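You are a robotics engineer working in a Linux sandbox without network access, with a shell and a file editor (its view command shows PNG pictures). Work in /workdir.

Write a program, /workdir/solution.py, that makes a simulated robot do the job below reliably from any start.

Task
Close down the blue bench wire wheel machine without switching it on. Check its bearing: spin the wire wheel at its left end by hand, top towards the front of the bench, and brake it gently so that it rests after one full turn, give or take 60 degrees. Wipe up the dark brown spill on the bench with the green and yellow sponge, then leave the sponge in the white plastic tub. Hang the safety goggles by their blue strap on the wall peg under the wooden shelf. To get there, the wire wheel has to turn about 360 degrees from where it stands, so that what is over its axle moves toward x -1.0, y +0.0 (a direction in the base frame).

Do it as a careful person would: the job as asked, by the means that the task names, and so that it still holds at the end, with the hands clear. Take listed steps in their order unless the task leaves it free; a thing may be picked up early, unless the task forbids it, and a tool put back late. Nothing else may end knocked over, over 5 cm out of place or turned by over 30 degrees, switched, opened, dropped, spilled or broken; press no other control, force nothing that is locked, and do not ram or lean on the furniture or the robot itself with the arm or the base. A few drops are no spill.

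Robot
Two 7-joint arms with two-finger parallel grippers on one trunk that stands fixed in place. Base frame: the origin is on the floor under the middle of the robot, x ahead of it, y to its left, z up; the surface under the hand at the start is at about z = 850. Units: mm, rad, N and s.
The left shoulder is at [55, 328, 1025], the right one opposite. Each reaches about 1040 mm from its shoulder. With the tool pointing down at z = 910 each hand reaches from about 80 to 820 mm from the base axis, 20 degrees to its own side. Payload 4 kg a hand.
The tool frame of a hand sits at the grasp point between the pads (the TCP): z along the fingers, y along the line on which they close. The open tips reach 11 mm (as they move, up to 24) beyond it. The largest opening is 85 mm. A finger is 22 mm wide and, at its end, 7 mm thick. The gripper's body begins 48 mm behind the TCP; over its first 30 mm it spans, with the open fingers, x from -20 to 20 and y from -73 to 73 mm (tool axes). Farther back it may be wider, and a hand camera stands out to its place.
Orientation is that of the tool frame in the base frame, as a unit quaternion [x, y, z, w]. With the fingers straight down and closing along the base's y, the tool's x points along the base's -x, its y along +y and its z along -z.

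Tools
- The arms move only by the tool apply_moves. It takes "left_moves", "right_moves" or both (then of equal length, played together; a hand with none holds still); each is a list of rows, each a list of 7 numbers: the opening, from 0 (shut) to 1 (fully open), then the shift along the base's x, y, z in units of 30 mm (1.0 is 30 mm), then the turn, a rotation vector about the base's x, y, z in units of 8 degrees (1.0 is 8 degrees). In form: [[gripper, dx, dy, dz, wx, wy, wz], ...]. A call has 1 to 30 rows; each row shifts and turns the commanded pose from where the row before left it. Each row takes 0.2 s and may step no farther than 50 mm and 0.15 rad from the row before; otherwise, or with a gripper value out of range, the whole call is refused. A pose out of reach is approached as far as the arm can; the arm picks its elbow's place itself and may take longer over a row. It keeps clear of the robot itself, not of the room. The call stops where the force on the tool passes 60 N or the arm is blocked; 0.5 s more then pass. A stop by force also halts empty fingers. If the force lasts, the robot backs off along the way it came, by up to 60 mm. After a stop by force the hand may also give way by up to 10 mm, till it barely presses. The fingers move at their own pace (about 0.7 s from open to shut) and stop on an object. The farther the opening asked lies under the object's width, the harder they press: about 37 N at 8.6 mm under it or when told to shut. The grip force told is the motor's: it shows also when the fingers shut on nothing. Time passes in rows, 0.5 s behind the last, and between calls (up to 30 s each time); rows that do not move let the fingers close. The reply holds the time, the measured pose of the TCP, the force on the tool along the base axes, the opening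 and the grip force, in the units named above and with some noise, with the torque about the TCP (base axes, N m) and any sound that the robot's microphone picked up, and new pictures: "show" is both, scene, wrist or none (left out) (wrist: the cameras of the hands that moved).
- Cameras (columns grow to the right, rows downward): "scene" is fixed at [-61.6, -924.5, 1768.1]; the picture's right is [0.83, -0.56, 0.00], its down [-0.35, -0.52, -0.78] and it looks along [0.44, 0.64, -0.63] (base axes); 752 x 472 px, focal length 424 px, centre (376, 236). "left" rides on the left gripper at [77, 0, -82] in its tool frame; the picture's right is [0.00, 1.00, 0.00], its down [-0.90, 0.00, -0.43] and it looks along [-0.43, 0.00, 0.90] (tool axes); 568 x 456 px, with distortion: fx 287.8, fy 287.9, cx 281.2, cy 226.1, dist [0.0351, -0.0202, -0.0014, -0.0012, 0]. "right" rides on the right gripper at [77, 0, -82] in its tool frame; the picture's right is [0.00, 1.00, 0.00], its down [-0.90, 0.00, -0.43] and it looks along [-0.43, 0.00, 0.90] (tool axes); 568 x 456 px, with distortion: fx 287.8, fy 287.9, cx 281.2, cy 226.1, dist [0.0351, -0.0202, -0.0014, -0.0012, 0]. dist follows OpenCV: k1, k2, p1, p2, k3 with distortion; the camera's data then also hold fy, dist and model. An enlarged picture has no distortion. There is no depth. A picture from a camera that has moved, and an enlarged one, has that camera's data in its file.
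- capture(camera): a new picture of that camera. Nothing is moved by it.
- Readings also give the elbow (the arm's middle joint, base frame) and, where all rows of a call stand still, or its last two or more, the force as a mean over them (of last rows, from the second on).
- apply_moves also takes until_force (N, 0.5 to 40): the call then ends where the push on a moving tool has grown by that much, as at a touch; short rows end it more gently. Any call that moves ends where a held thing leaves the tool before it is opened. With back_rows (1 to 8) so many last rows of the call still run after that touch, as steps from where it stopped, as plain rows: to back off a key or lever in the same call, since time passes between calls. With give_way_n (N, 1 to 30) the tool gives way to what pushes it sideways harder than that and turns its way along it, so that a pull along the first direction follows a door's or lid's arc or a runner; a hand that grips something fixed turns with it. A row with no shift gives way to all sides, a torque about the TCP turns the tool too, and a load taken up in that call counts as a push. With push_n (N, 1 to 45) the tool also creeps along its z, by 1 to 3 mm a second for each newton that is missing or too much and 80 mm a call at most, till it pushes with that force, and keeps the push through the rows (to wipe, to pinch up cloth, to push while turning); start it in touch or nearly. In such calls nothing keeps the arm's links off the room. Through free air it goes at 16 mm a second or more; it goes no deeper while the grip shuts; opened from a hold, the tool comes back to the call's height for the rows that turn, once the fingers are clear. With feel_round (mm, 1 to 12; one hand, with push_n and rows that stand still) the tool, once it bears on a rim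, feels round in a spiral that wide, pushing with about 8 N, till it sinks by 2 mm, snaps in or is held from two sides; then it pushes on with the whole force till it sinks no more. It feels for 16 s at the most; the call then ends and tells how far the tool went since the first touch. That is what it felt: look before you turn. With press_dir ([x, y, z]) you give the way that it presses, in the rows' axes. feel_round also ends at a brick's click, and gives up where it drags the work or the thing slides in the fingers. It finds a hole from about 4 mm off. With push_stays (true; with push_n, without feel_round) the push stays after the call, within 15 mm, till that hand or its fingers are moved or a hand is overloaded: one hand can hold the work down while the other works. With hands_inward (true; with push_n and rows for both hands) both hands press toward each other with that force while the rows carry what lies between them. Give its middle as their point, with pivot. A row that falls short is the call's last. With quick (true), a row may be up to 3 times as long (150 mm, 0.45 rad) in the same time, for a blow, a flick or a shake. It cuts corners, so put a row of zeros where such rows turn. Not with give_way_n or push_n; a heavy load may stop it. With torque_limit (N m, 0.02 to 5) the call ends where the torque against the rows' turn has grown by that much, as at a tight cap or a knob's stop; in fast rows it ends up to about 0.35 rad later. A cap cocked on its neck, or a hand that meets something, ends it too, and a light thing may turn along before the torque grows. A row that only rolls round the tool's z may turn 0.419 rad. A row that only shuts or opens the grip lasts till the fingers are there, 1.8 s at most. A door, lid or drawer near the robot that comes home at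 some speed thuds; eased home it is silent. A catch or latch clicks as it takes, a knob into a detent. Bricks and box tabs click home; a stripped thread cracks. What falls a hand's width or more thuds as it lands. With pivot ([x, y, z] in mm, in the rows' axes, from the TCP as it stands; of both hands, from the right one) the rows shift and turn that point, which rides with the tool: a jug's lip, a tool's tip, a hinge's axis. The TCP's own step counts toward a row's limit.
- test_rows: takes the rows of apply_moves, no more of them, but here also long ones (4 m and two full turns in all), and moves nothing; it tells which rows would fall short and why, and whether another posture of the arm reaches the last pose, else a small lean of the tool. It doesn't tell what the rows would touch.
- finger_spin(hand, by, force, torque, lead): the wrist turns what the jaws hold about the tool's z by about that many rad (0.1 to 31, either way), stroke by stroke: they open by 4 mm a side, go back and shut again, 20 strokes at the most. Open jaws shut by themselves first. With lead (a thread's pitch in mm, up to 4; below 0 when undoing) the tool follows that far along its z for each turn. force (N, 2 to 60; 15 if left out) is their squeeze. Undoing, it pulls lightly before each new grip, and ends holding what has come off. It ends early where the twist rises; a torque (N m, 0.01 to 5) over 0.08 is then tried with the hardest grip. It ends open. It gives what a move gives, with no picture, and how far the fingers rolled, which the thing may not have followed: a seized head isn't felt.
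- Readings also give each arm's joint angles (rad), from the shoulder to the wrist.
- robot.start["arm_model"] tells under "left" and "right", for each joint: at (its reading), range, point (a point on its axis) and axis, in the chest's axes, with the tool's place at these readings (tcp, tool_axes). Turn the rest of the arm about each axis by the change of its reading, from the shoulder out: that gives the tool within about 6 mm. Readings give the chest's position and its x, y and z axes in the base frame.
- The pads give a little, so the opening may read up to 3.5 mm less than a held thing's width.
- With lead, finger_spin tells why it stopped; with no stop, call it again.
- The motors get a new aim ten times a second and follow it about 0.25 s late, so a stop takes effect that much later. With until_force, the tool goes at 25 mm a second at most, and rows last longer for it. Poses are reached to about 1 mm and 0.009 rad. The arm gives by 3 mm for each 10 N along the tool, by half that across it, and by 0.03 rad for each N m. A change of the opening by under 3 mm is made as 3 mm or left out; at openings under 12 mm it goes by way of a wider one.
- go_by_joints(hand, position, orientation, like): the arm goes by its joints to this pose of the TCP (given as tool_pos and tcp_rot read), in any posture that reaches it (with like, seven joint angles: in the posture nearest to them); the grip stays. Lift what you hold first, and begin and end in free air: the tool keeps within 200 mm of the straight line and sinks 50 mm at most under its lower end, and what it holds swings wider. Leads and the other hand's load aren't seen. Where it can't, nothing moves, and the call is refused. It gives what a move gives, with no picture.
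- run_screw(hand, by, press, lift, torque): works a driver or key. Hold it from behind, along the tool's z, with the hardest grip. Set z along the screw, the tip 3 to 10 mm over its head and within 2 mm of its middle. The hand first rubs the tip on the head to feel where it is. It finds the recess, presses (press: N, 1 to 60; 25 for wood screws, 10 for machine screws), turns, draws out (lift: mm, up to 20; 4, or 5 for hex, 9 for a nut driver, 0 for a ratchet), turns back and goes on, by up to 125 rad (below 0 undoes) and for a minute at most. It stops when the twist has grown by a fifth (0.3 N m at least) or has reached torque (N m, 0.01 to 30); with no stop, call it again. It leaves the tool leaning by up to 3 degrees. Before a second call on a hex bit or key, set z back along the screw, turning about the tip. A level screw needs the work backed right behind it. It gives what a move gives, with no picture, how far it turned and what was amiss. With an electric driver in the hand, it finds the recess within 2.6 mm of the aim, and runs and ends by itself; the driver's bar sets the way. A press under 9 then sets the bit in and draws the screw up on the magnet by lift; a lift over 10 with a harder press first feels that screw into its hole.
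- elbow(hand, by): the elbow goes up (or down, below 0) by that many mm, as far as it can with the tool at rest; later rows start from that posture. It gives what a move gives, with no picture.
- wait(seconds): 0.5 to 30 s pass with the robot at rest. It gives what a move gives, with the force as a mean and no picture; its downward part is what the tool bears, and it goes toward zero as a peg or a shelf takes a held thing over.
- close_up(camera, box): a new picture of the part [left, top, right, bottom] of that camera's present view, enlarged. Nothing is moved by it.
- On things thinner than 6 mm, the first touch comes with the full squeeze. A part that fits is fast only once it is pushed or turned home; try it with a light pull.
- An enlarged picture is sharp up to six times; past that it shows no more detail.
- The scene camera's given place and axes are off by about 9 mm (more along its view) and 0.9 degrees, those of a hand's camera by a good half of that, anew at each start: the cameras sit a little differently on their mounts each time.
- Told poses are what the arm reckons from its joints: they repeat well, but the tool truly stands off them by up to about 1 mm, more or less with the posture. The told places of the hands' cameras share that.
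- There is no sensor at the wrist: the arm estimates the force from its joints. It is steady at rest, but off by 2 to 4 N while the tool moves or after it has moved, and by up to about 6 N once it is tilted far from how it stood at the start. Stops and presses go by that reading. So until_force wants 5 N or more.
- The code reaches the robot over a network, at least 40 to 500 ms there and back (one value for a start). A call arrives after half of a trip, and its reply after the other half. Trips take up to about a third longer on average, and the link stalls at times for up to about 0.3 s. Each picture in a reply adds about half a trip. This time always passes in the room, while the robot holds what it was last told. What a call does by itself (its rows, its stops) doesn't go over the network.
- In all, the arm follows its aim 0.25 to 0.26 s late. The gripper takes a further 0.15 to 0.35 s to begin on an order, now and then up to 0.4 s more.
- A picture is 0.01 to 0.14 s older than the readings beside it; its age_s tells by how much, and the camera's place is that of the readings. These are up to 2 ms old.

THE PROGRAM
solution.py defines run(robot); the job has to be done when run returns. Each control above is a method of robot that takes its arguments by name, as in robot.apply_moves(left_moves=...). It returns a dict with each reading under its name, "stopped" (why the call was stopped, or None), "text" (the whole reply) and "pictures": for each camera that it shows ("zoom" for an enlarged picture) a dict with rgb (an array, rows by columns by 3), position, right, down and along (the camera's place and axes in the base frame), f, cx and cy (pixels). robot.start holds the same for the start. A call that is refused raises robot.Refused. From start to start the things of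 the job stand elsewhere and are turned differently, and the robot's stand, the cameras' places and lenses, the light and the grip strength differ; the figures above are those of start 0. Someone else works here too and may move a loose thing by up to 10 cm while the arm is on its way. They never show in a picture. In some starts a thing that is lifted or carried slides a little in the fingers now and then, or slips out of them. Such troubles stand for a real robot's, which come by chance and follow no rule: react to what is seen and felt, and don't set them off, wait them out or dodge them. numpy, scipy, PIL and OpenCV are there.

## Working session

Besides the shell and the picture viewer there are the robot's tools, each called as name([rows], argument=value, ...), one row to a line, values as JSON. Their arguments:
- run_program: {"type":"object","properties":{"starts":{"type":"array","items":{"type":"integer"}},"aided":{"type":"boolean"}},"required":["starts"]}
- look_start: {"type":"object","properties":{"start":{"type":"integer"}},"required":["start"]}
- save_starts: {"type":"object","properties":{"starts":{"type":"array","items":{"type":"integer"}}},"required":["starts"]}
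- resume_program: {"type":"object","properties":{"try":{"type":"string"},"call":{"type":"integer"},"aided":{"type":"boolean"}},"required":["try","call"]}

Start 0 reads:
time_s: 0.0
left_tool_pos: [373.9, 335.4, 1129.3]
left_tcp_rot: [0.0, 1.0, 0.0, 0.001]
left_contact_force: [0.0, 0.0, 0.0]
left_torque: [0.0, 0.0, 0.0]
left_gripper_width: 85.2
left_grip_force: 0.1
left_joint angles: [-1.878, -0.304, -1.407, 1.567, -0.3, 1.621, -2.679]
left_elbow: [90.2, 201.0, 1424.1]
right_tool_pos: [374.0, -335.4, 1129.4]
right_tcp_rot: [0.0, 1.0, 0.0, 0.001]
right_contact_force: [0.0, 0.0, 0.0]
right_torque: [0.0, 0.0, 0.0]
right_gripper_width: 85.2
right_grip_force: 0.0
right_joint angles: [1.408, -0.127, 1.297, 1.621, 0.124, 1.553, 3.025]
right_elbow: [61.8, -379.0, 1443.0]
chest position: [0.0, 0.2, 1024.9]
chest axes: [[1.0, 0.0, 0.0], [0.0, 1.0, 0.0], [0.0, 0.0, 1.0]]
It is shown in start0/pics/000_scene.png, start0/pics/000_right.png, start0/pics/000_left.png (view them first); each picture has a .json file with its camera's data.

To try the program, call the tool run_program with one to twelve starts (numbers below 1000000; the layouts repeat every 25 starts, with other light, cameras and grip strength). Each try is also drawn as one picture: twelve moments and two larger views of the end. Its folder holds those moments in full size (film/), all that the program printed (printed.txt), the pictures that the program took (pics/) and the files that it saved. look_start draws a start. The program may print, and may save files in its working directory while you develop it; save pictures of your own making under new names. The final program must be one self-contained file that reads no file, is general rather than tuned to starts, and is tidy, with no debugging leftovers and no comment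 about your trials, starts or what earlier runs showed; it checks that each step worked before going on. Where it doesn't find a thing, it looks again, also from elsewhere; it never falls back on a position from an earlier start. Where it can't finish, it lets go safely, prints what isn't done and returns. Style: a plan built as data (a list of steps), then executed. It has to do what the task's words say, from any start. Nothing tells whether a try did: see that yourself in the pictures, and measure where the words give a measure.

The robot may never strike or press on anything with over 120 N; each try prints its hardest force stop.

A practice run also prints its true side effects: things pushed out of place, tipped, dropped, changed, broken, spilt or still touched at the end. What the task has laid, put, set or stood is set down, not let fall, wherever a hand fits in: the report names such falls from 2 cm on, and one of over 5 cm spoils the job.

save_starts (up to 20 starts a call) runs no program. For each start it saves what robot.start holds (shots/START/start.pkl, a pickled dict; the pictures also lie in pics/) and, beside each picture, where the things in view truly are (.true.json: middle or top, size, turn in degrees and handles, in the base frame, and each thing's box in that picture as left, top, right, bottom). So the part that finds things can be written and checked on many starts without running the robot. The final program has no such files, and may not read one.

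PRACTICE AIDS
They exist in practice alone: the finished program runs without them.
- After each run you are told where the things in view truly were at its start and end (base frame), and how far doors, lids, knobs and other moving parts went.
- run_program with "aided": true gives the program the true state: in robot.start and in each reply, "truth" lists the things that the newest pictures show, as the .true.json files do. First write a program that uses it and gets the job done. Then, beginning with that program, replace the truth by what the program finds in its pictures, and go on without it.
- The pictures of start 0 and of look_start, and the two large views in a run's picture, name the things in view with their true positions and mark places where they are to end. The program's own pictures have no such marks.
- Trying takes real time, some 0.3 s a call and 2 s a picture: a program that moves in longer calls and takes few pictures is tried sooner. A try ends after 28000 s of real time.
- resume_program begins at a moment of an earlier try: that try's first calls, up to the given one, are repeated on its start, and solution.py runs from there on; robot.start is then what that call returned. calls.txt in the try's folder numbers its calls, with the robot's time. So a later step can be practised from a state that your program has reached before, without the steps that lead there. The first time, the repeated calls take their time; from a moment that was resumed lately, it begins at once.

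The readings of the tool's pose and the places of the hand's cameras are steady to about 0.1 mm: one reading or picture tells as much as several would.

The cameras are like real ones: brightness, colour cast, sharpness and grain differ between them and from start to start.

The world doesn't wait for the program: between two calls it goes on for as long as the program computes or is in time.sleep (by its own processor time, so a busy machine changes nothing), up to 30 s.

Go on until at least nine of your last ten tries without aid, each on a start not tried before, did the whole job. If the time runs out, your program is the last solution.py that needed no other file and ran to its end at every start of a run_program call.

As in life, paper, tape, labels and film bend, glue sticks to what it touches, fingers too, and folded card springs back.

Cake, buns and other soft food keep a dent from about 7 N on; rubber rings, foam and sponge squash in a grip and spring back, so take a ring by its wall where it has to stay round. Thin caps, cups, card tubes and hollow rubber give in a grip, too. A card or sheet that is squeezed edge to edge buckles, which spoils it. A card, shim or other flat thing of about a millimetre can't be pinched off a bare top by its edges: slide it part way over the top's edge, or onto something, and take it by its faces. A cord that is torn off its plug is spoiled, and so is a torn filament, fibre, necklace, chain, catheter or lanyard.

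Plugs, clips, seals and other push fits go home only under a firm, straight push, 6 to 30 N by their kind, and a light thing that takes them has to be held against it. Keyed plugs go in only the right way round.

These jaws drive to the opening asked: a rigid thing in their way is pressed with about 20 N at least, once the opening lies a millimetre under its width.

```bash
cd /workdir; ls -laR . | head -50; cat start0/pics/*.json; nproc; free -g; python3 -c "import numpy, scipy, cv2, PIL; print(numpy.__version__, scipy.__version__, cv2.__version__, PIL.__version__)"
```

```text
.:
total 16
drwxr-xr-x  4 agent agent 4096 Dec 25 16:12 .
drwxr-xr-x 22 root  root  4096 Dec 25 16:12 ..
drwxr-xr-x  2 agent agent 4096 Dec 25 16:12 pics
drwxr-xr-x  3 agent agent 4096 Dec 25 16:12 start0

./pics:
total 8
drwxr-xr-x 2 agent agent 4096 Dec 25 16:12 .
drwxr-xr-x 4 agent agent 4096 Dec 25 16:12 ..

./start0:
total 12
drwxr-xr-x 3 agent agent 4096 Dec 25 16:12 .
drwxr-xr-x 4 agent agent 4096 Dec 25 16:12 ..
drwxr-xr-x 2 agent agent 4096 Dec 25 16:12 pics

./start0/pics:
total 1332
drwxr-xr-x 2 agent agent   4096 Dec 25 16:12 .
drwxr-xr-x 3 agent agent   4096 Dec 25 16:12 ..
-rw-r--r-- 1 agent agent    275 Jan  1  1970 000_left.json
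-rw-r--r-- 1 agent agent 350416 Jan  1  1970 000_left.png
-rw-r--r-- 1 agent agent    273 Jan  1  1970 000_right.json
-rw-r--r-- 1 agent agent 348204 Jan  1  1970 000_right.png
-rw-r--r-- 1 agent agent    196 Jan  1  1970 000_scene.json
-rw-r--r-- 1 agent agent 637588 Jan  1  1970 000_scene.png
{"position": [296.4, 335.3, 1210.6], "right": [0.0014, 1.0, -0.0014], "down": [0.9018, -0.0006, 0.4321], "along": [0.4321, -0.0019, -0.9018], "f": 287.8, "cx": 281.2, "cy": 226.1, "fy": 287.9, "dist": [0.0351, -0.0202, -0.0014, -0.0012, 0], "model": "radial", "age_s": 0.109}{"position": [297.2, -336.0, 1209.9], "right": [0.0017, 1.0, -0.0015], "down": [0.902, -0.0009, 0.4318], "along": [0.4318, -0.002, -0.902], "f": 287.8, "cx": 281.2, "cy": 226.1, "fy": 287.9, "dist": [0.0351, -0.0202, -0.0014, -0.0012, 0], "model": "radial", "age_s": 0.098}{"position": [-61.6, -924.5, 1768.1], "right": [0.8262, -0.5633, 0.0], "down": [-0.3532, -0.518, -0.7791], "along": [0.4389, 0.6437, -0.6269], "f": 424.5, "cx": 376.0, "cy": 236.0, "age_s": 0.102}2
               total        used        free      shared  buff/cache   available
Mem:               3           0           3           0           0           3
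Swap:              0           0           0
2.3.5 1.16.1 4.12.0 12.3.0
```

View /workdir/start0/pics/000_scene.png

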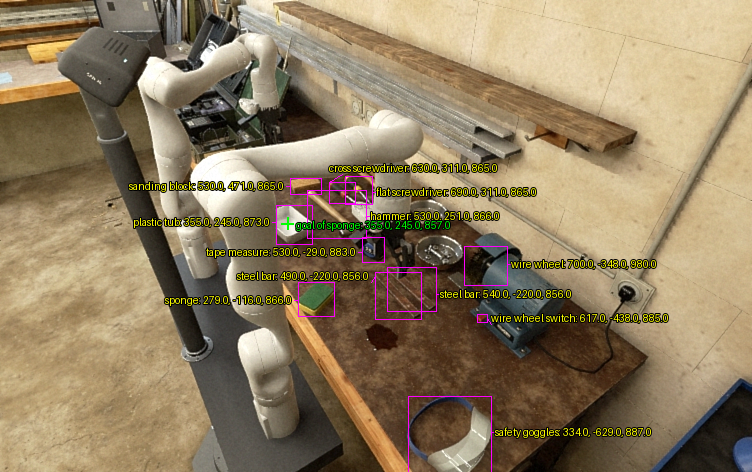

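View /workdir/start0/pics/000_right.png

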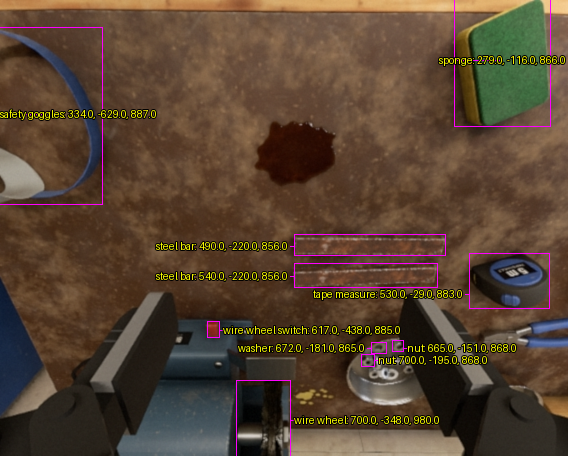

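View /workdir/start0/pics/000_left.png

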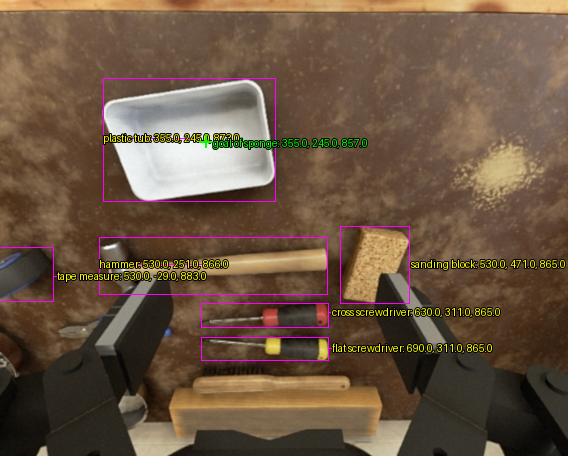

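save_starts(starts=[0,1,2,3,4,5,6,7,8,9,10,11,12])

```text
shots/0: start.pkl, pics/000_scene.true.json, pics/000_right.true.json, pics/000_left.true.json
shots/1: start.pkl, pics/000_scene.true.json, pics/000_right.true.json, pics/000_left.true.json
shots/2: start.pkl, pics/000_scene.true.json, pics/000_right.true.json, pics/000_left.true.json
shots/3: start.pkl, pics/000_scene.true.json, pics/000_right.true.json, pics/000_left.true.json
shots/4: start.pkl, pics/000_scene.true.json, pics/000_right.true.json, pics/000_left.true.json
shots/5: start.pkl, pics/000_scene.true.json, pics/000_right.true.json, pics/000_left.true.json
shots/6: start.pkl, pics/000_scene.true.json, pics/000_right.true.json, pics/000_left.true.json
shots/7: start.pkl, pics/000_scene.true.json, pics/000_right.true.json, pics/000_left.true.json
shots/8: start.pkl, pics/000_scene.true.json, pics/000_right.true.json, pics/000_left.true.json
shots/9: start.pkl, pics/000_scene.true.json, pics/000_right.true.json, pics/000_left.true.json
shots/10: start.pkl, pics/000_scene.true.json, pics/000_right.true.json, pics/000_left.true.json
shots/11: start.pkl, pics/000_scene.true.json, pics/000_right.true.json, pics/000_left.true.json
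shots/12: start.pkl, pics/000_scene.true.json, pics/000_right.true.json, pics/000_left.true.json
```

look_start(start=1)

```text
time_s: 0.0
left_tool_pos: [373.6, 335.1, 1129.4]
left_tcp_rot: [0.0, 1.0, -0.001, 0.0]
left_contact_force: [0.0, 0.0, 0.0]
left_torque: [0.0, 0.0, 0.0]
left_gripper_width: 85.3
left_grip_force: 0.1
left_joint angles: [1.74, -0.393, 1.272, 1.621, 0.375, 1.635, 2.676]
left_elbow: [95.9, 482.1, 1415.9]
right_tool_pos: [373.8, -335.9, 1129.0]
right_tcp_rot: [0.001, 1.0, 0.0, 0.0]
right_contact_force: [0.0, 0.0, 0.0]
right_torque: [0.0, 0.0, 0.0]
right_gripper_width: 85.3
right_grip_force: 0.0
right_joint angles: [1.82, -0.483, 1.223, 1.621, 0.456, 1.684, 2.56]
right_elbow: [115.9, -512.0, 1400.1]
chest position: [-0.0, -0.1, 1024.9]
chest axes: [[1.0, 0.0, 0.0], [0.0, 1.0, 0.0], [0.0, 0.0, 1.0]]
pictures: runs/002_start1/pics/000_scene.png, runs/002_start1/pics/000_right.png, runs/002_start1/pics/000_left.png
```

```bash
cd /workdir; ls shots/0 shots/0/pics; cat shots/0/pics/000_scene.true.json; echo; python3 -c "
import pickle
s=pickle.load(open('shots/0/start.pkl','rb'))
for k,v in s.items():
    if k=='pictures':
        for c,p in v.items():
            print(c,{kk:(vv.shape if kk=='rgb' else vv) for kk,vv in p.items()})
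    else: print(k,repr(v))
"
```

```text
shots/0:
pics
start.pkl

shots/0/pics:
000_left.json
000_left.png
000_left.true.json
000_right.json
000_right.png
000_right.true.json
000_scene.json
000_scene.png
000_scene.true.json
{"time_s": 0.0, "things": [{"name": "wire wheel", "centre": [700.0, -348.0, 980.0], "moves": "turns", "axis": [0.0, -1.0, 0.0], "pivot": [700.0, -350.0, 980.0], "now": 0.0, "shut_open": [0.0, 360.0], "box": [464, 246, 507, 285]}, {"name": "sponge", "centre": [279.0, -116.0, 866.0], "corners": [[332.0, -125.0, 853.0], [308.0, -70.0, 853.0], [226.0, -107.0, 867.0], [250.0, -162.0, 853.0]], "top_z": 882.0, "box": [298, 282, 334, 316]}, {"name": "plastic tub", "centre": [355.0, 245.0, 873.0], "size": [165.0, 108.0, 46.0], "yaw": -82.0, "tilt": 0, "foot_top_z": [850.0, 896.0], "box": [276, 205, 312, 244]}, {"name": "safety goggles", "centre": [334.0, -629.0, 887.0], "size": [164.0, 159.0, 76.0], "yaw": 11.0, "tilt": 1, "foot_top_z": [849.0, 926.0], "box": [408, 396, 491, 472]}, {"name": "wall peg", "top": [860.0, -300.0, 1304.0], "size": [20.0, 90.0], "yaw": -90.0}, {"name": "steel bar", "centre": [490.0, -220.0, 856.0], "size": [200.0, 25.0, 12.0], "yaw": -90.0, "tilt": 0, "foot_top_z": [850.0, 862.0], "box": [375, 272, 421, 319]}, {"name": "sanding block", "centre": [530.0, 471.0, 865.0], "size": [110.0, 62.0, 30.0], "yaw": -10.0, "tilt": 0, "foot_top_z": [850.0, 880.0], "box": [290, 178, 321, 194]}, {"name": "steel bar", "centre": [540.0, -220.0, 856.0], "size": [200.0, 25.0, 12.0], "yaw": -87.0, "tilt": 0, "foot_top_z": [850.0, 862.0], "box": [387, 267, 436, 311]}, {"name": "hammer", "centre": [530.0, 251.0, 866.0], "size": [310.0, 106.0, 31.0], "yaw": -86.0, "tilt": 0, "foot_top_z": [850.0, 881.0], "handles": [[525.0, 321.0, 863.0]], "box": [307, 190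, 366, 238]}, {"name": "wire wheel switch", "centre": [617.0, -438.0, 885.0], "handles": [[612.0, -438.0, 885.0]], "moves": "turns", "axis": [0.0, 1.0, 0.0], "pivot": [632.0, -438.0, 885.0], "now": -0.0, "shut_open": [0.0, 35.0], "box": [477, 314, 487, 322]}, {"name": "cross screwdriver", "centre": [630.0, 311.0, 865.0], "size": [204.0, 34.0, 31.0], "yaw": -82.0, "tilt": 0, "foot_top_z": [850.0, 881.0], "handles": [[622.0, 367.0, 865.0]], "box": [329, 182, 355, 203]}, {"name": "flat screwdriver", "centre": [690.0, 311.0, 865.0], "size": [214.0, 34.0, 31.0], "yaw": -93.0, "tilt": 0, "foot_top_z": [850.0, 881.0], "handles": [[693.0, 371.0, 865.0]], "box": [345, 176, 372, 204]}, {"name": "tape measure", "centre": [530.0, -29.0, 883.0], "size": [72.0, 32.0, 67.0], "yaw": -70.0, "tilt": 1, "foot_top_z": [850.0, 917.0], "box": [362, 237, 384, 262]}, {"name": "washer", "centre": [672.0, -181.0, 865.0], "size": [24.0, 24.0, 3.0], "yaw": 128.0, "tilt": 0, "foot_top_z": [864.0, 867.0]}, {"name": "nut", "centre": [665.0, -151.0, 868.0], "size": [19.0, 16.0, 8.0], "yaw": -121.0, "tilt": 0, "foot_top_z": [864.0, 872.0]}, {"name": "nut", "centre": [700.0, -195.0, 868.0], "size": [19.0, 16.0, 8.0], "yaw": 139.0, "tilt": 0, "foot_top_z": [864.0, 872.0]}]}
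stopped None
text 'time_s: 0.0\nleft_tool_pos: [373.9, 335.4, 1129.3]\nleft_tcp_rot: [0.0, 1.0, 0.0, 0.001]\nleft_contact_force: [0.0, 0.0, 0.0]\nleft_torque: [0.0, 0.0, 0.0]\nleft_gripper_width: 85.2\nleft_grip_force: 0.1\nleft_joint angles: [-1.878, -0.304, -1.407, 1.567, -0.3, 1.621, -2.679]\nleft_elbow: [90.2, 201.0, 1424.1]\nright_tool_pos: [374.0, -335.4, 1129.4]\nright_tcp_rot: [0.0, 1.0, 0.0, 0.001]\nright_contact_force: [0.0, 0.0, 0.0]\nright_torque: [0.0, 0.0, 0.0]\nright_gripper_width: 85.2\nright_grip_force: 0.0\nright_joint angles: [1.408, -0.127, 1.297, 1.621, 0.124, 1.553, 3.025]\nright_elbow: [61.8, -379.0, 1443.0]\nchest position: [0.0, 0.2, 1024.9]\nchest axes: [[1.0, 0.0, 0.0], [0.0, 1.0, 0.0], [0.0, 0.0, 1.0]]'
time_s 0.0
left_tool_pos [373.9, 335.4, 1129.3]
left_tcp_rot [0.0, 1.0, 0.0, 0.001]
left_contact_force [0.0, 0.0, 0.0]
left_torque [0.0, 0.0, 0.0]
left_gripper_width 85.2
left_grip_force 0.1
left_joint angles [-1.878, -0.304, -1.407, 1.567, -0.3, 1.621, -2.679]
left_elbow [90.2, 201.0, 1424.1]
right_tool_pos [374.0, -335.4, 1129.4]
right_tcp_rot [0.0, 1.0, 0.0, 0.001]
right_contact_force [0.0, 0.0, 0.0]
right_torque [0.0, 0.0, 0.0]
right_gripper_width 85.2
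right_grip_force 0.0
right_joint angles [1.408, -0.127, 1.297, 1.621, 0.124, 1.553, 3.025]
right_elbow [61.8, -379.0, 1443.0]
chest position [0.0, 0.2, 1024.9]
chest axes [[1.0, 0.0, 0.0], [0.0, 1.0, 0.0], [0.0, 0.0, 1.0]]
scene {'position': array([ -61.6, -924.5, 1768.1]), 'right': array([ 0.8262, -0.5633,  0.    ]), 'down': array([-0.3532, -0.518 , -0.7791]), 'along': array([ 0.4389,  0.6437, -0.6269]), 'f': 424.5, 'cx': 376.0, 'cy': 236.0, 'age_s': 0.102, 'rgb': (472, 752, 3)}
right {'position': array([ 297.2, -336. , 1209.9]), 'right': array([ 0.0017,  1.    , -0.0015]), 'down': array([ 9.020e-01, -9.000e-04,  4.318e-01]), 'along': array([ 0.4318, -0.002 , -0.902 ]), 'f': 287.8, 'cx': 281.2, 'cy': 226.1, 'fy': 287.9, 'dist': array([ 0.0351, -0.0202, -0.0014, -0.0012,  0.    ]), 'model': 'radial', 'age_s': 0.098, 'rgb': (456, 568, 3)}
left {'position': array([ 296.4,  335.3, 1210.6]), 'right': array([ 0.0014,  1.    , -0.0014]), 'down': array([ 9.018e-01, -6.000e-04,  4.321e-01]), 'along': array([ 0.4321, -0.0019, -0.9018]), 'f': 287.8, 'cx': 281.2, 'cy': 226.1, 'fy': 287.9, 'dist': array([ 0.0351, -0.0202, -0.0014, -0.0012,  0.    ]), 'model': 'radial', 'age_s': 0.109, 'rgb': (456, 568, 3)}
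arm_model {'left': {'at': [-1.87728, -0.30369, -1.40639, 1.56783, -0.30055, 1.62141, -2.67891], 'range': [[-3.05433, 3.05433], [-2.19911, 2.19911], [-3.05433, 3.05433], [0.03491, 2.53073], [-3.05433, 3.05433], [-2.04204, 2.04204], [-3.05433, 3.05433]], 'point': [[60.0, 330.0, -128.4], [54.9, 328.4, 0.0], [67.8, 266.5, 200.8], [89.6, 201.1, 399.6], [278.6, 288.6, 408.5], [373.4, 335.6, 414.0], [373.7, 335.5, 246.6]], 'axis': [[0.0, 0.0, -1.0], [-0.9534, -0.3017, 0.0], [0.0902, -0.2851, 0.9542], [-0.4401, 0.8481, 0.295], [0.8937, 0.4457, 0.0518], [-0.4463, 0.8949, -0.0007], [0.0014, -0.0001, -1.0]], 'slides': [False, False, False, False, False, False, False], 'tcp': [373.9, 335.4, 104.5], 'tool_axes': [[-1.0, 0.0002, -0.0014], [0.0002, 1.0, -0.0001], [0.0014, -0.0001, -1.0]]}, 'right': {'at': [1.40866, -0.12811, 1.29626, 1.62176, 0.12339, 1.55387, 3.02413], 'range': [[-3.05433, 3.05433], [-2.19911, 2.19911], [-3.05433, 3.05433], [0.03491, 2.53073], [-3.05433, 3.05433], [-2.04204, 2.04204], [-3.05433, 3.05433]], 'point': [[60.0, -330.0, -128.4], [65.3, -330.9, 0.0], [67.3, -358.4, 208.7], [62.2, -378.7, 418.1], [268.5, -348.2, 415.5], [373.6, -335.7, 413.9], [373.8, -335.5, 246.4]], 'axis': [[0.0, 0.0, 1.0], [-0.9869, 0.1614, 0.0], [0.0206, 0.1261, -0.9918], [-0.1135, 0.9859, 0.123], [-0.9931, -0.1163, 0.016], [-0.1163, 0.9932, 0.0], [-0.0009, -0.0001, 1.0]], 'slides': [False, False, False, False, False, False, False], 'tcp': [373.9, -335.5, 104.4], 'tool_axes': [[-1.0, 0.0008, -0.0009], [0.0008, 1.0, 0.0001], [0.0009, 0.0001, -1.0]]}}
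```

View /workdir/runs/002_start1/pics/000_scene.png

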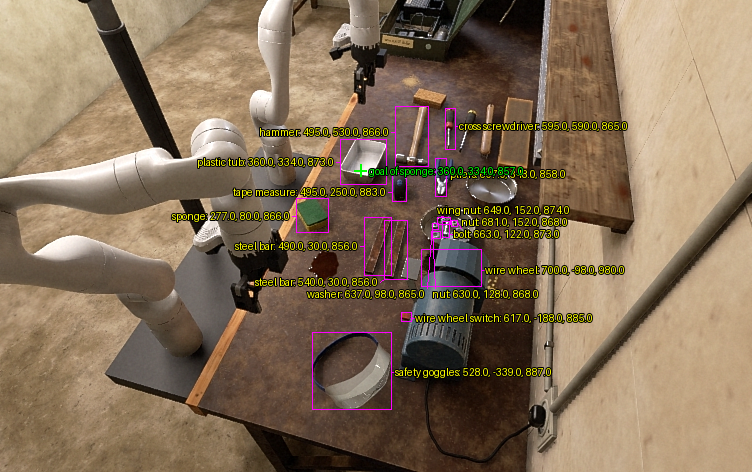

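save_starts(starts=[13,14,15,16,17,18,19,20,21,22,23,24])

```text
shots/13: start.pkl, pics/000_scene.true.json, pics/000_right.true.json, pics/000_left.true.json
shots/14: start.pkl, pics/000_scene.true.json, pics/000_right.true.json, pics/000_left.true.json
shots/15: start.pkl, pics/000_scene.true.json, pics/000_right.true.json, pics/000_left.true.json
shots/16: start.pkl, pics/000_scene.true.json, pics/000_right.true.json, pics/000_left.true.json
shots/17: start.pkl, pics/000_scene.true.json, pics/000_right.true.json, pics/000_left.true.json
shots/18: start.pkl, pics/000_scene.true.json, pics/000_right.true.json, pics/000_left.true.json
shots/19: start.pkl, pics/000_scene.true.json, pics/000_right.true.json, pics/000_left.true.json
shots/20: start.pkl, pics/000_scene.true.json, pics/000_right.true.json, pics/000_left.true.json
shots/21: start.pkl, pics/000_scene.true.json, pics/000_right.true.json, pics/000_left.true.json
shots/22: start.pkl, pics/000_scene.true.json, pics/000_right.true.json, pics/000_left.true.json
shots/23: start.pkl, pics/000_scene.true.json, pics/000_right.true.json, pics/000_left.true.json
shots/24: start.pkl, pics/000_scene.true.json, pics/000_right.true.json, pics/000_left.true.json
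```

```bash
cd /workdir; cat > tab.py <<'E'
import json,pickle,sys,glob,os
ss=sorted(int(os.path.basename(d)) for d in glob.glob('shots/*'))
for s in ss:
    T={}
    for c in ['scene','left','right']:
        for t in json.load(open(f'shots/{s}/pics/000_{c}.true.json'))['things']:
            T.setdefault(t['name'],t)
    st=pickle.load(open(f'shots/{s}/start.pkl','rb'))
    g=lambda n,k:T.get(n,{}).get(k)
    print(s,'wheel',g('wire wheel','centre'),g('wire wheel','axis'),'sp',g('sponge','centre'),'tub',g('plastic tub','centre'),g('plastic tub','yaw'),'gog',g('safety goggles','centre'),g('safety goggles','yaw'),g('safety goggles','size'),'peg',g('wall peg','top'),'cam',st['pictures']['scene']['position'],st['chest position'],st['right_tool_pos'])
E
python3 tab.py
```

```text
0 wheel [700.0, -348.0, 980.0] [0.0, -1.0, 0.0] sp [279.0, -116.0, 866.0] tub [355.0, 245.0, 873.0] -82.0 gog [334.0, -629.0, 887.0] 11.0 [164.0, 159.0, 76.0] peg [860.0, -300.0, 1304.0] cam [ -61.6 -924.5 1768.1] [0.0, 0.2, 1024.9] [374.0, -335.4, 1129.4]
1 wheel [700.0, -98.0, 980.0] [0.0, -1.0, 0.0] sp [277.0, 80.0, 866.0] tub [360.0, 334.0, 873.0] -92.0 gog [528.0, -339.0, 887.0] 58.0 [164.0, 159.0, 76.0] peg None cam [ 706.8 -729.4 1828.6] [-0.0, -0.1, 1024.9] [373.8, -335.9, 1129.0]
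2 wheel [800.0, -48.0, 980.0] [0.0, -1.0, 0.0] sp [367.0, 151.0, 866.0] tub [404.0, 359.0, 873.0] 157.0 gog [562.0, -274.0, 887.0] 56.0 [164.0, 159.0, 76.0] peg None cam [ 720.9  786.4 1828.5] [0.3, -0.1, 1024.6] [373.7, -335.0, 1129.3]
3 wheel [700.0, -148.0, 980.0] [0.0, -1.0, 0.0] sp [388.0, -2.0, 866.0] tub [266.0, 411.0, 873.0] -99.0 gog [587.0, -465.0, 887.0] -154.0 [164.0, 159.0, 76.0] peg None cam [ 559.1 -877.2 1896.3] [-0.1, -0.1, 1024.8] [373.5, -334.9, 1129.2]
4 wheel [800.0, -48.0, 980.0] [0.0, -1.0, 0.0] sp [441.0, 105.0, 866.0] tub [411.0, 311.0, 873.0] 165.0 gog [510.0, -318.0, 887.0] -119.0 [164.0, 159.0, 76.0] peg None cam [ 716.8  741.1 1829.7] [0.0, -0.2, 1024.7] [373.7, -335.7, 1128.8]
5 wheel [700.0, -348.0, 980.0] [0.0, -1.0, 0.0] sp [265.0, -112.0, 866.0] tub [254.0, 285.0, 873.0] 86.0 gog [288.0, -489.0, 887.0] -166.0 [164.0, 159.0, 76.0] peg None cam [  130.3 -1268.7  1976.3] [-0.2, -0.1, 1024.9] [373.7, -335.5, 1129.5]
6 wheel [650.0, -148.0, 980.0] [0.0, -1.0, 0.0] sp [192.0, 19.0, 866.0] tub [242.0, 405.0, 873.0] 145.0 gog [305.0, -331.0, 887.0] 30.0 [164.0, 159.0, 76.0] peg None cam [   4.2 -977.5 2075.9] [0.0, 0.0, 1024.9] [373.7, -335.7, 1129.0]
7 wheel [750.0, -198.0, 980.0] [0.0, -1.0, 0.0] sp [308.0, -14.0, 866.0] tub [328.0, 360.0, 873.0] -126.0 gog [497.0, -407.0, 887.0] -60.0 [164.0, 159.0, 76.0] peg None cam [ 617.9  713.4 1950.6] [-0.1, 0.0, 1024.8] [373.9, -335.7, 1129.1]
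8 wheel [650.0, -148.0, 980.0] [0.0, -1.0, 0.0] sp [200.0, 66.0, 866.0] tub [245.0, 378.0, 873.0] 141.0 gog [328.0, -412.0, 887.0] -106.0 [164.0, 159.0, 76.0] peg [810.0, -100.0, 1304.0] cam [ 116.4 -764.1 1897.3] [-0.1, 0.1, 1024.8] [373.6, -335.8, 1129.3]
9 wheel [750.0, -98.0, 980.0] [0.0, -1.0, 0.0] sp [379.0, 112.0, 866.0] tub [363.0, 288.0, 873.0] -152.0 gog [460.0, -305.0, 887.0] -97.0 [164.0, 159.0, 76.0] peg None cam [ 773.5  785.7 1724.4] [-0.1, 0.1, 1024.9] [373.8, -335.4, 1129.3]
10 wheel [750.0, -298.0, 980.0] [0.0, -1.0, 0.0] sp [342.0, -71.0, 866.0] tub [415.0, 305.0, 873.0] -65.0 gog [368.0, -545.0, 887.0] 160.0 [164.0, 159.0, 76.0] peg None cam [ 770.9  746.1 1768.2] [0.0, 0.0, 1024.8] [373.8, -335.8, 1129.2]
11 wheel [650.0, -398.0, 980.0] [0.0, -1.0, 0.0] sp [209.0, -195.0, 866.0] tub [219.0, -27.0, 873.0] 8.0 gog [289.0, -599.0, 887.0] 35.0 [164.0, 159.0, 76.0] peg None cam [  306.9 -1271.2  2026.4] [-0.1, -0.2, 1024.7] [373.5, -334.9, 1129.4]
12 wheel [850.0, -98.0, 980.0] [0.0, -1.0, 0.0] sp [518.0, 160.0, 866.0] tub [435.0, 367.0, 873.0] -52.0 gog [480.0, -388.0, 887.0] 173.0 [164.0, 159.0, 76.0] peg None cam [ 647.1  838.9 2316.9] [0.0, 0.1, 1024.9] [373.1, -335.8, 1128.8]
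13 wheel [650.0, -148.0, 980.0] [0.0, -1.0, 0.0] sp [216.0, -16.0, 866.0] tub [230.0, 430.0, 873.0] -145.0 gog [483.0, -360.0, 887.0] 118.0 [164.0, 159.0, 76.0] peg [810.0, -100.0, 1304.0] cam [ 115.7  730.6 1950.3] [0.1, 0.1, 1024.9] [373.4, -335.1, 1129.0]
14 wheel [650.0, -298.0, 980.0] [0.0, -1.0, 0.0] sp [329.0, -15.0, 866.0] tub [246.0, 144.0, 873.0] -13.0 gog [372.0, -450.0, 887.0] 173.0 [164.0, 159.0, 76.0] peg None cam [ 318.5  867.9 2094.6] [0.1, 0.0, 1024.9] [373.6, -335.5, 1129.4]
15 wheel [750.0, -148.0, 980.0] [0.0, -1.0, 0.0] sp [321.0, 58.0, 866.0] tub [399.0, 419.0, 873.0] -126.0 gog [586.0, -418.0, 887.0] 58.0 [164.0, 159.0, 76.0] peg None cam [ 716.7  714.  1958.2] [-0.1, 0.0, 1024.7] [373.2, -335.4, 1129.3]
16 wheel [700.0, -348.0, 980.0] [0.0, -1.0, 0.0] sp [250.0, -264.0, 866.0] tub [325.0, 31.0, 873.0] 101.0 gog [388.0, -646.0, 887.0] -47.0 [164.0, 159.0, 76.0] peg [860.0, -300.0, 1304.0] cam [ 247.6  587.3 1826.8] [0.0, 0.0, 1024.9] [373.9, -335.7, 1129.1]
17 wheel [650.0, -198.0, 980.0] [0.0, -1.0, 0.0] sp [307.0, -41.0, 866.0] tub [223.0, 206.0, 873.0] 49.0 gog [543.0, -498.0, 887.0] -104.0 [164.0, 159.0, 76.0] peg [810.0, -150.0, 1304.0] cam [  90.1 -765.6 1940.9] [0.0, -0.1, 1024.8] [373.3, -335.5, 1128.9]
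18 wheel [700.0, -248.0, 980.0] [0.0, -1.0, 0.0] sp [322.0, 85.0, 866.0] tub [351.0, 259.0, 873.0] 156.0 gog [416.0, -484.0, 887.0] -151.0 [164.0, 159.0, 76.0] peg None cam [ 708.1  762.5 1683.2] [-0.1, 0.1, 1024.8] [372.9, -335.3, 1128.9]
19 wheel [700.0, -98.0, 980.0] [0.0, -1.0, 0.0] sp [296.0, 117.0, 866.0] tub [297.0, 399.0, 873.0] -30.0 gog [407.0, -393.0, 887.0] -47.0 [164.0, 159.0, 76.0] peg None cam [ 652.6 -821.5 1877.4] [0.1, 0.0, 1024.8] [373.7, -334.8, 1129.4]
20 wheel [800.0, -248.0, 980.0] [0.0, -1.0, 0.0] sp [421.0, -19.0, 866.0] tub [370.0, 381.0, 873.0] 54.0 gog [517.0, -468.0, 887.0] 176.0 [164.0, 159.0, 76.0] peg None cam [ 730.   614.6 2057.4] [-0.1, -0.0, 1024.6] [373.8, -335.3, 1129.4]
21 wheel [850.0, -198.0, 980.0] [0.0, -1.0, 0.0] sp [438.0, -69.0, 866.0] tub [419.0, 257.0, 873.0] 123.0 gog [681.0, -414.0, 887.0] -6.0 [164.0, 159.0, 76.0] peg None cam [ 569.4  735.7 1826.6] [0.1, -0.0, 1024.6] [373.8, -335.5, 1129.4]
22 wheel [750.0, -198.0, 980.0] [0.0, -1.0, 0.0] sp [410.0, -42.0, 866.0] tub [350.0, 426.0, 873.0] 124.0 gog [512.0, -497.0, 887.0] -14.0 [164.0, 159.0, 76.0] peg None cam [ 526.5  638.2 2091. ] [0.1, -0.1, 1024.6] [373.9, -336.4, 1129.2]
23 wheel [650.0, -98.0, 980.0] [0.0, -1.0, 0.0] sp [191.0, 29.0, 866.0] tub [329.0, 199.0, 873.0] -90.0 gog [455.0, -308.0, 887.0] -122.0 [164.0, 159.0, 76.0] peg None cam [ 195.1  884.2 2045.5] [0.0, 0.0, 1024.7] [374.0, -335.5, 1129.1]
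24 wheel [750.0, -198.0, 980.0] [0.0, -1.0, 0.0] sp [446.0, -50.0, 866.0] tub [418.0, 437.0, 873.0] 115.0 gog [518.0, -330.0, 887.0] 103.0 [164.0, 159.0, 76.0] peg None cam [ 433.3  825.9 1882.8] [0.1, -0.1, 1024.8] [373.5, -335.4, 1128.8]
```

```bash
cd /workdir; mkdir -p v; cat > mont.py <<'E'
import pickle,sys,numpy as np,cv2
def mont(ims,cols,scale=1.0):
    ims=[cv2.resize(i,None,fx=scale,fy=scale,interpolation=cv2.INTER_AREA if scale<1 else cv2.INTER_CUBIC) for i in ims]
    h=max(i.shape[0] for i in ims);w=max(i.shape[1] for i in ims)
    rows=(len(ims)+cols-1)//cols
    M=np.zeros((rows*h,cols*w,3),np.uint8)
    for k,i in enumerate(ims):
        M[k//cols*h:k//cols*h+i.shape[0],k%cols*w:k%cols*w+i.shape[1]]=i
    return M
if __name__=='__main__':
    cam=sys.argv[1]; ss=[int(a) for a in sys.argv[4:]]
    ims=[]
    for s in ss:
        im=pickle.load(open(f'shots/{s}/start.pkl','rb'))['pictures'][cam]['rgb'][:,:,::-1].copy()
        cv2.putText(im,str(s),(5,25),0,0.9,(0,255,255),2)
        ims.append(im)
    cv2.imwrite('v/m.png',mont(ims,int(sys.argv[2]),float(sys.argv[3])))
E
python3 mont.py scene 2 1 0 2 6 8 13 16
```

```text
(no output)
```

View /workdir/v/m.png

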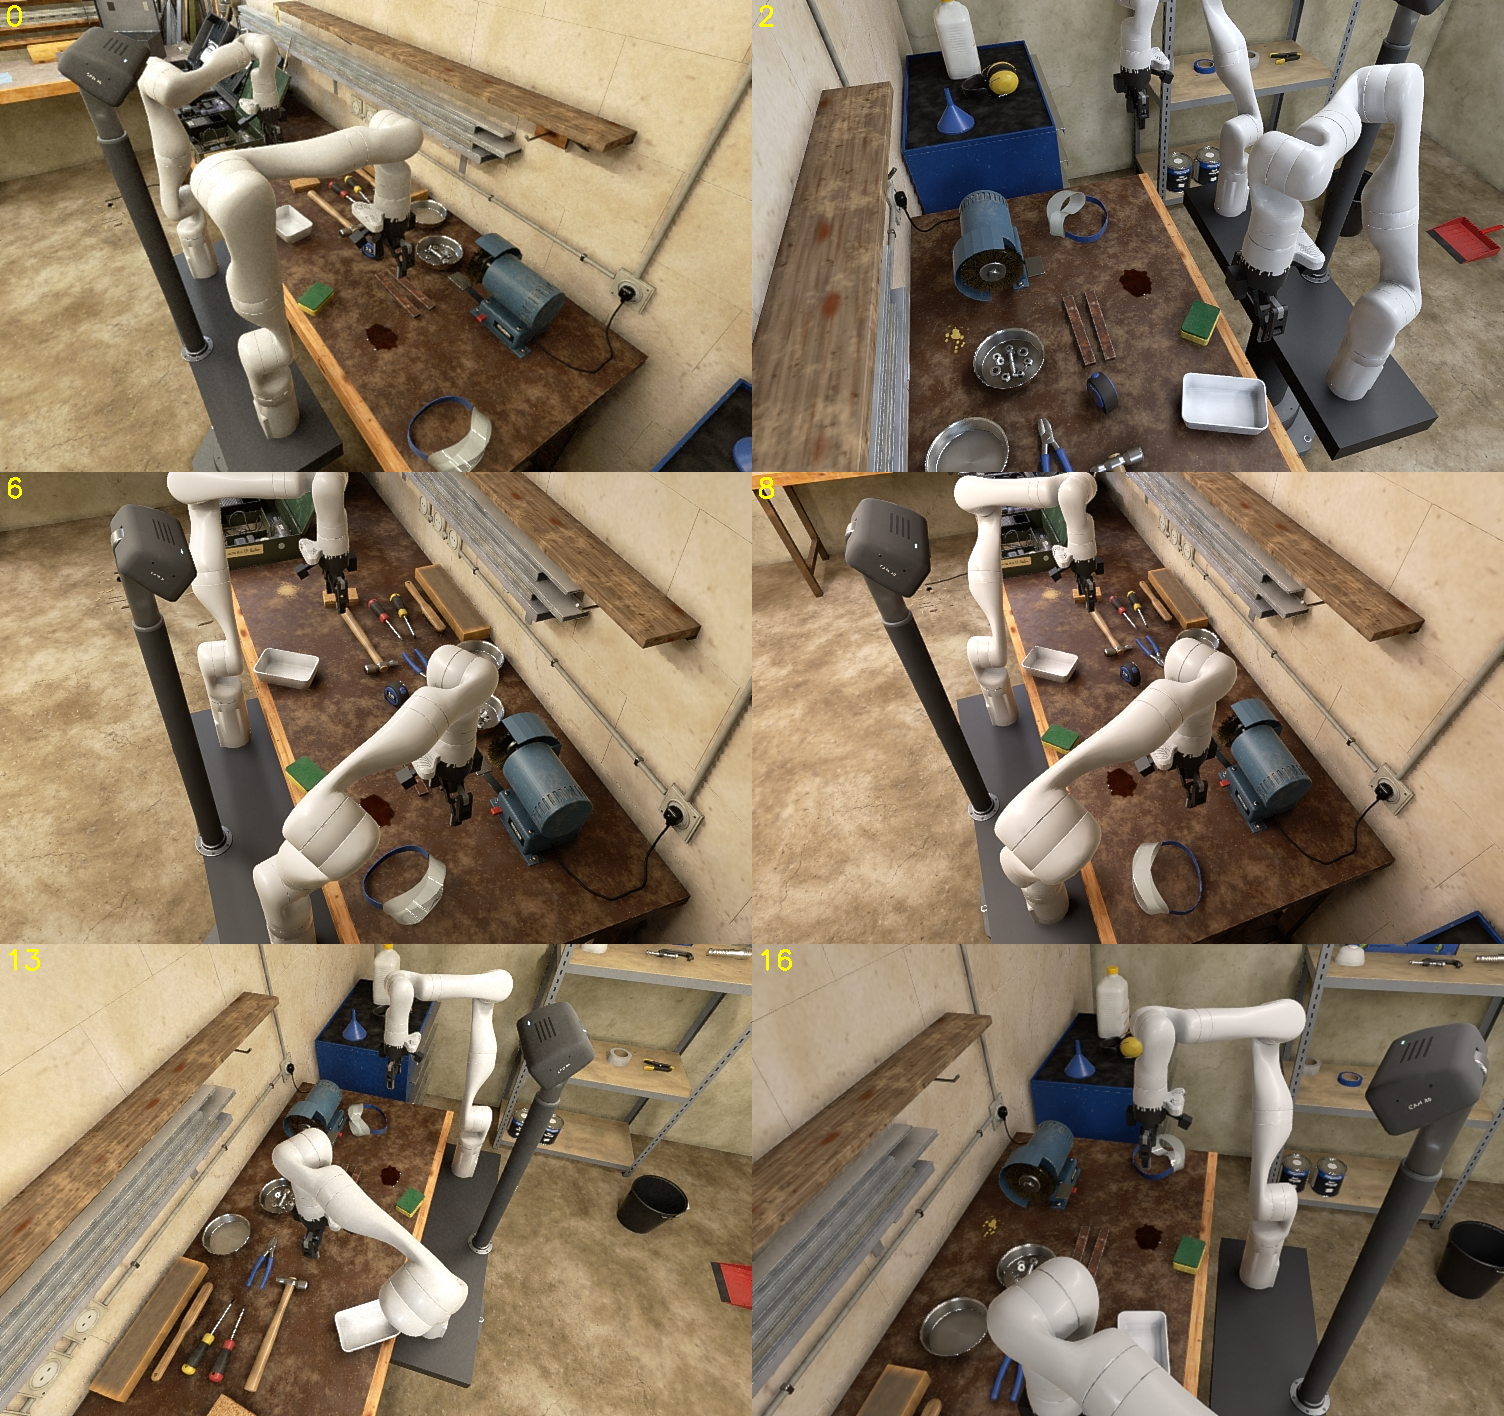

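```bash
cd /workdir; python3 mont.py right 4 0.7 0 1 2 3 4 5 6 7 11 12 16 21
```

```text
(no output)
```

View /workdir/v/m.png

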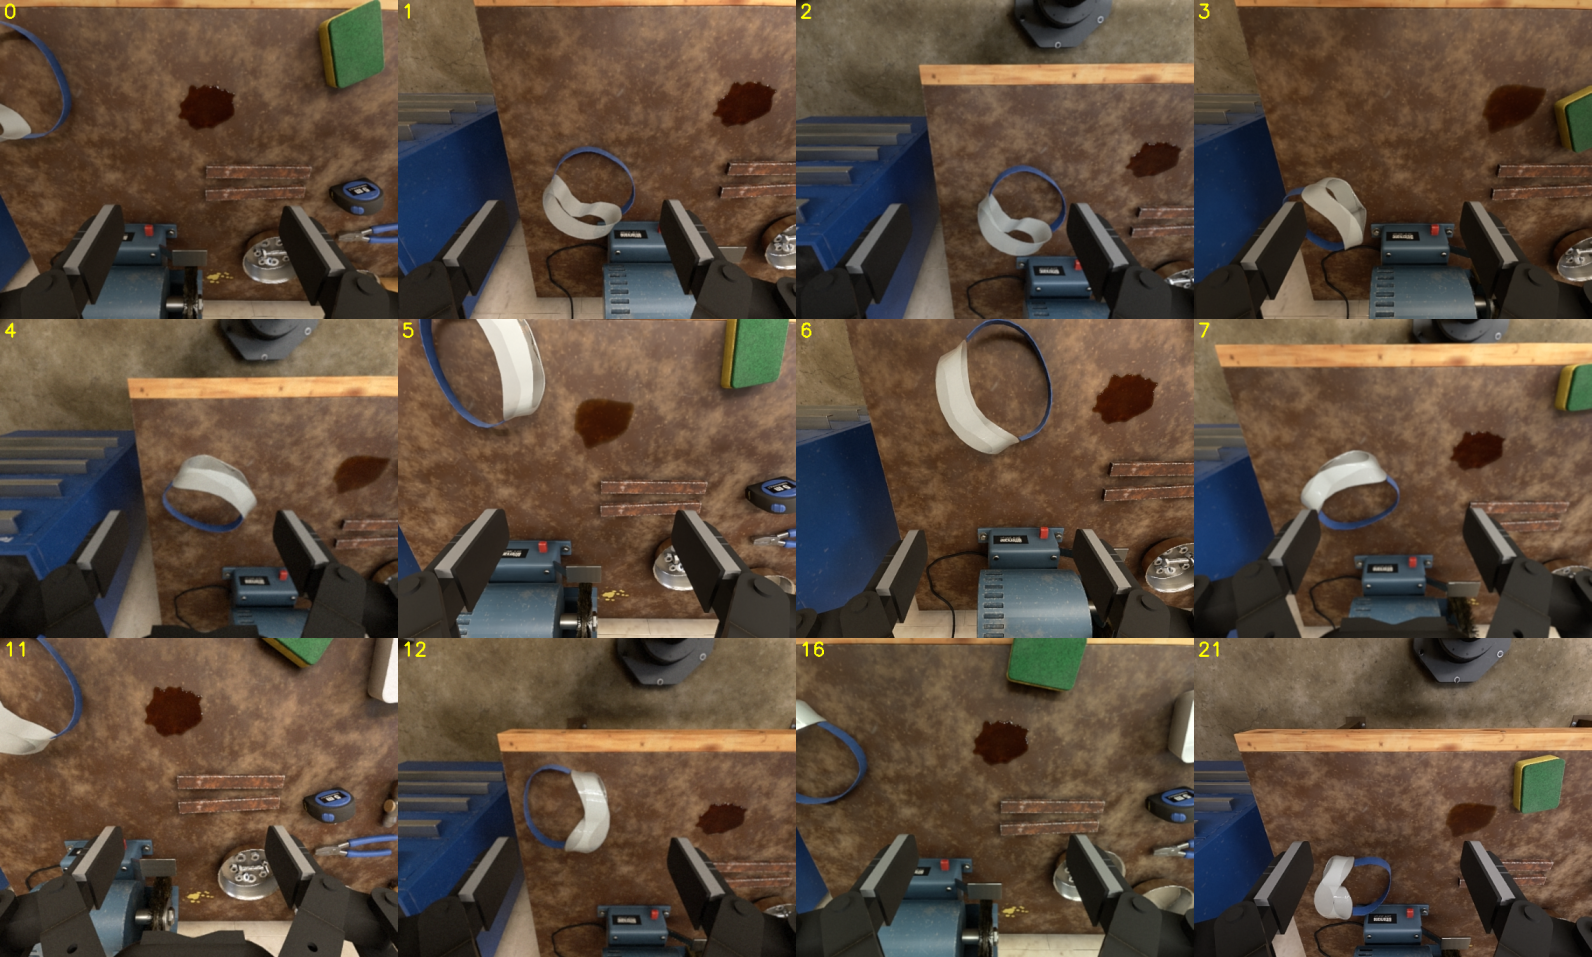

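```bash
cd /workdir; cat > lib0.py <<'E'
import numpy as np, cv2, pickle, time
from scipy.spatial.transform import Rotation as Rot
np.set_printoptions(precision=1,suppress=True,linewidth=200)
def unit(v):
    v=np.asarray(v,float); return v/np.linalg.norm(v)
def frame(z,x):
    z=unit(z); x=np.asarray(x,float); x=unit(x-z*(x@z)); return np.column_stack([x,np.cross(z,x),z])
DOWN=frame([0,0,-1],[-1,0,0])
CAM_AT=np.array([77.,0,-82])
def look_pose(eye,target,up):
    """tool pose with camera at eye looking at target, tool x roughly towards up"""
    a=unit(np.subtract(target,eye)); u=np.asarray(up,float); u=unit(u-a*(u@a))
    c,s=0.902,0.432
    z=c*a+s*u; x=c*u-s*a
    R=frame(z,x)
    return np.asarray(eye,float)-R@CAM_AT,R
class Bot:
    def __init__(s,robot):
        s.r=robot; s.last=robot.start; s.grip={'left':1.0,'right':1.0}; s.n=0
    def pose(s,h):
        return np.array(s.last[h+'_tool_pos'],float),Rot.from_quat(s.last[h+'_tcp_rot']).as_matrix()
    def call(s,name,**k):
        out=getattr(s.r,name)(**k)
        if 'left_tool_pos' in out: s.last=out
        return out
    def rows(s,h,p,R,grip=None,step=45.,turn=0.14,frm=None):
        p0,R0=frm or s.pose(h)
        if R is None: R=R0
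        if grip is not None: s.grip[h]=grip
        d=np.asarray(p,float)-p0; w=Rot.from_matrix(R@R0.T).as_rotvec()
        n=int(max(1,np.ceil(np.linalg.norm(d)/step),np.ceil(np.linalg.norm(w)/turn)))
        return [[float(s.grip[h]),*map(float,d/n/30),*map(float,np.degrees(w)/n/8)] for _ in range(n)]
    def play(s,h,rows,**k):
        for i in range(0,len(rows),30):
            out=s.call('apply_moves',**{h+'_moves':rows[i:i+30]},**k)
            if out['stopped']: print('STOPPED',out['stopped']); break
        return out
    def move(s,h,p,R=None,grip=None,step=45.,turn=0.14,**k):
        out=s.play(h,s.rows(h,p,R,grip,step,turn),**k)
        q,Q=s.pose(h)
        print('move',h,np.asarray(p),'err',q-p,'ang',0 if R is None else round(np.degrees(Rot.from_matrix(Q@R.T).magnitude()),1),'F',out[h+'_contact_force'],'w',out[h+'_gripper_width'],'t',out['time_s'],'q',out[h+'_joint angles'])
        return out
    def snap(s,cam,name,box=None):
        out=s.call('capture',camera=cam) if box is None else s.call('close_up',camera=cam,box=[int(b) for b in box])
        pic=out['pictures'][cam if box is None else 'zoom']
        pickle.dump({'pic':pic,'truth':out.get('truth'),'last':{k:v for k,v in s.last.items() if k!='pictures'}},open(name+'.pkl','wb'))
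        cv2.imwrite(name+'.png',pic['rgb'][:,:,::-1])
        return pic
def thing(out,name):
    t=out['truth']; t=t['things'] if isinstance(t,dict) else t
    for x in t:
        if x['name']==name: return x
E
cat > e1.py <<'E'
def run(robot):
    b=Bot(robot)
    print(robot.start['truth'])
    W=np.array(thing(robot.start,'wire wheel')['centre'])
    P=W+[160,48,324]
    h='right'
    p,R=look_pose(W+[-260,0,100],W,[0,0,-1])
    b.move(h,[374,-335,1180],R)
    b.move(h,p,R); b.snap(h,'w_front'); 
    out=robot.capture(camera=h); print({k:v for k,v in out.items() if k!='pictures'})
    b.snap(h,'w_front_z',[180,130,380,320])
    p,R=look_pose(P+[-330,0,-60],P,[0,0,-1])
    b.move(h,p,R); b.snap(h,'p_front'); b.snap(h,'p_front_z',[220,170,340,280])
    p,R=look_pose(P+[-280,-200,-60],P,[0,0,-1])
    b.move(h,p,R); b.snap(h,'p_side'); b.snap(h,'p_side_z',[220,170,340,280])
    b.move(h,[374,-500,1180],DOWN)
    h='left'
    p,R=look_pose(W+[-60,260,60],W,[0,0,1])
    b.move(h,[500,200,1180],frame([0,-1,-1],[0,-1,1]))
    b.move(h,p,R); b.snap(h,'w_side'); b.snap(h,'w_side_z',[180,130,380,320])
    p,R=look_pose(W+[-200,200,100],W,[0,0,1])
    b.move(h,p,R); b.snap(h,'w_obl'); b.snap(h,'w_obl_z',[180,130,380,320])
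E
cat lib0.py e1.py > solution.py
```

```text
(no output)
```

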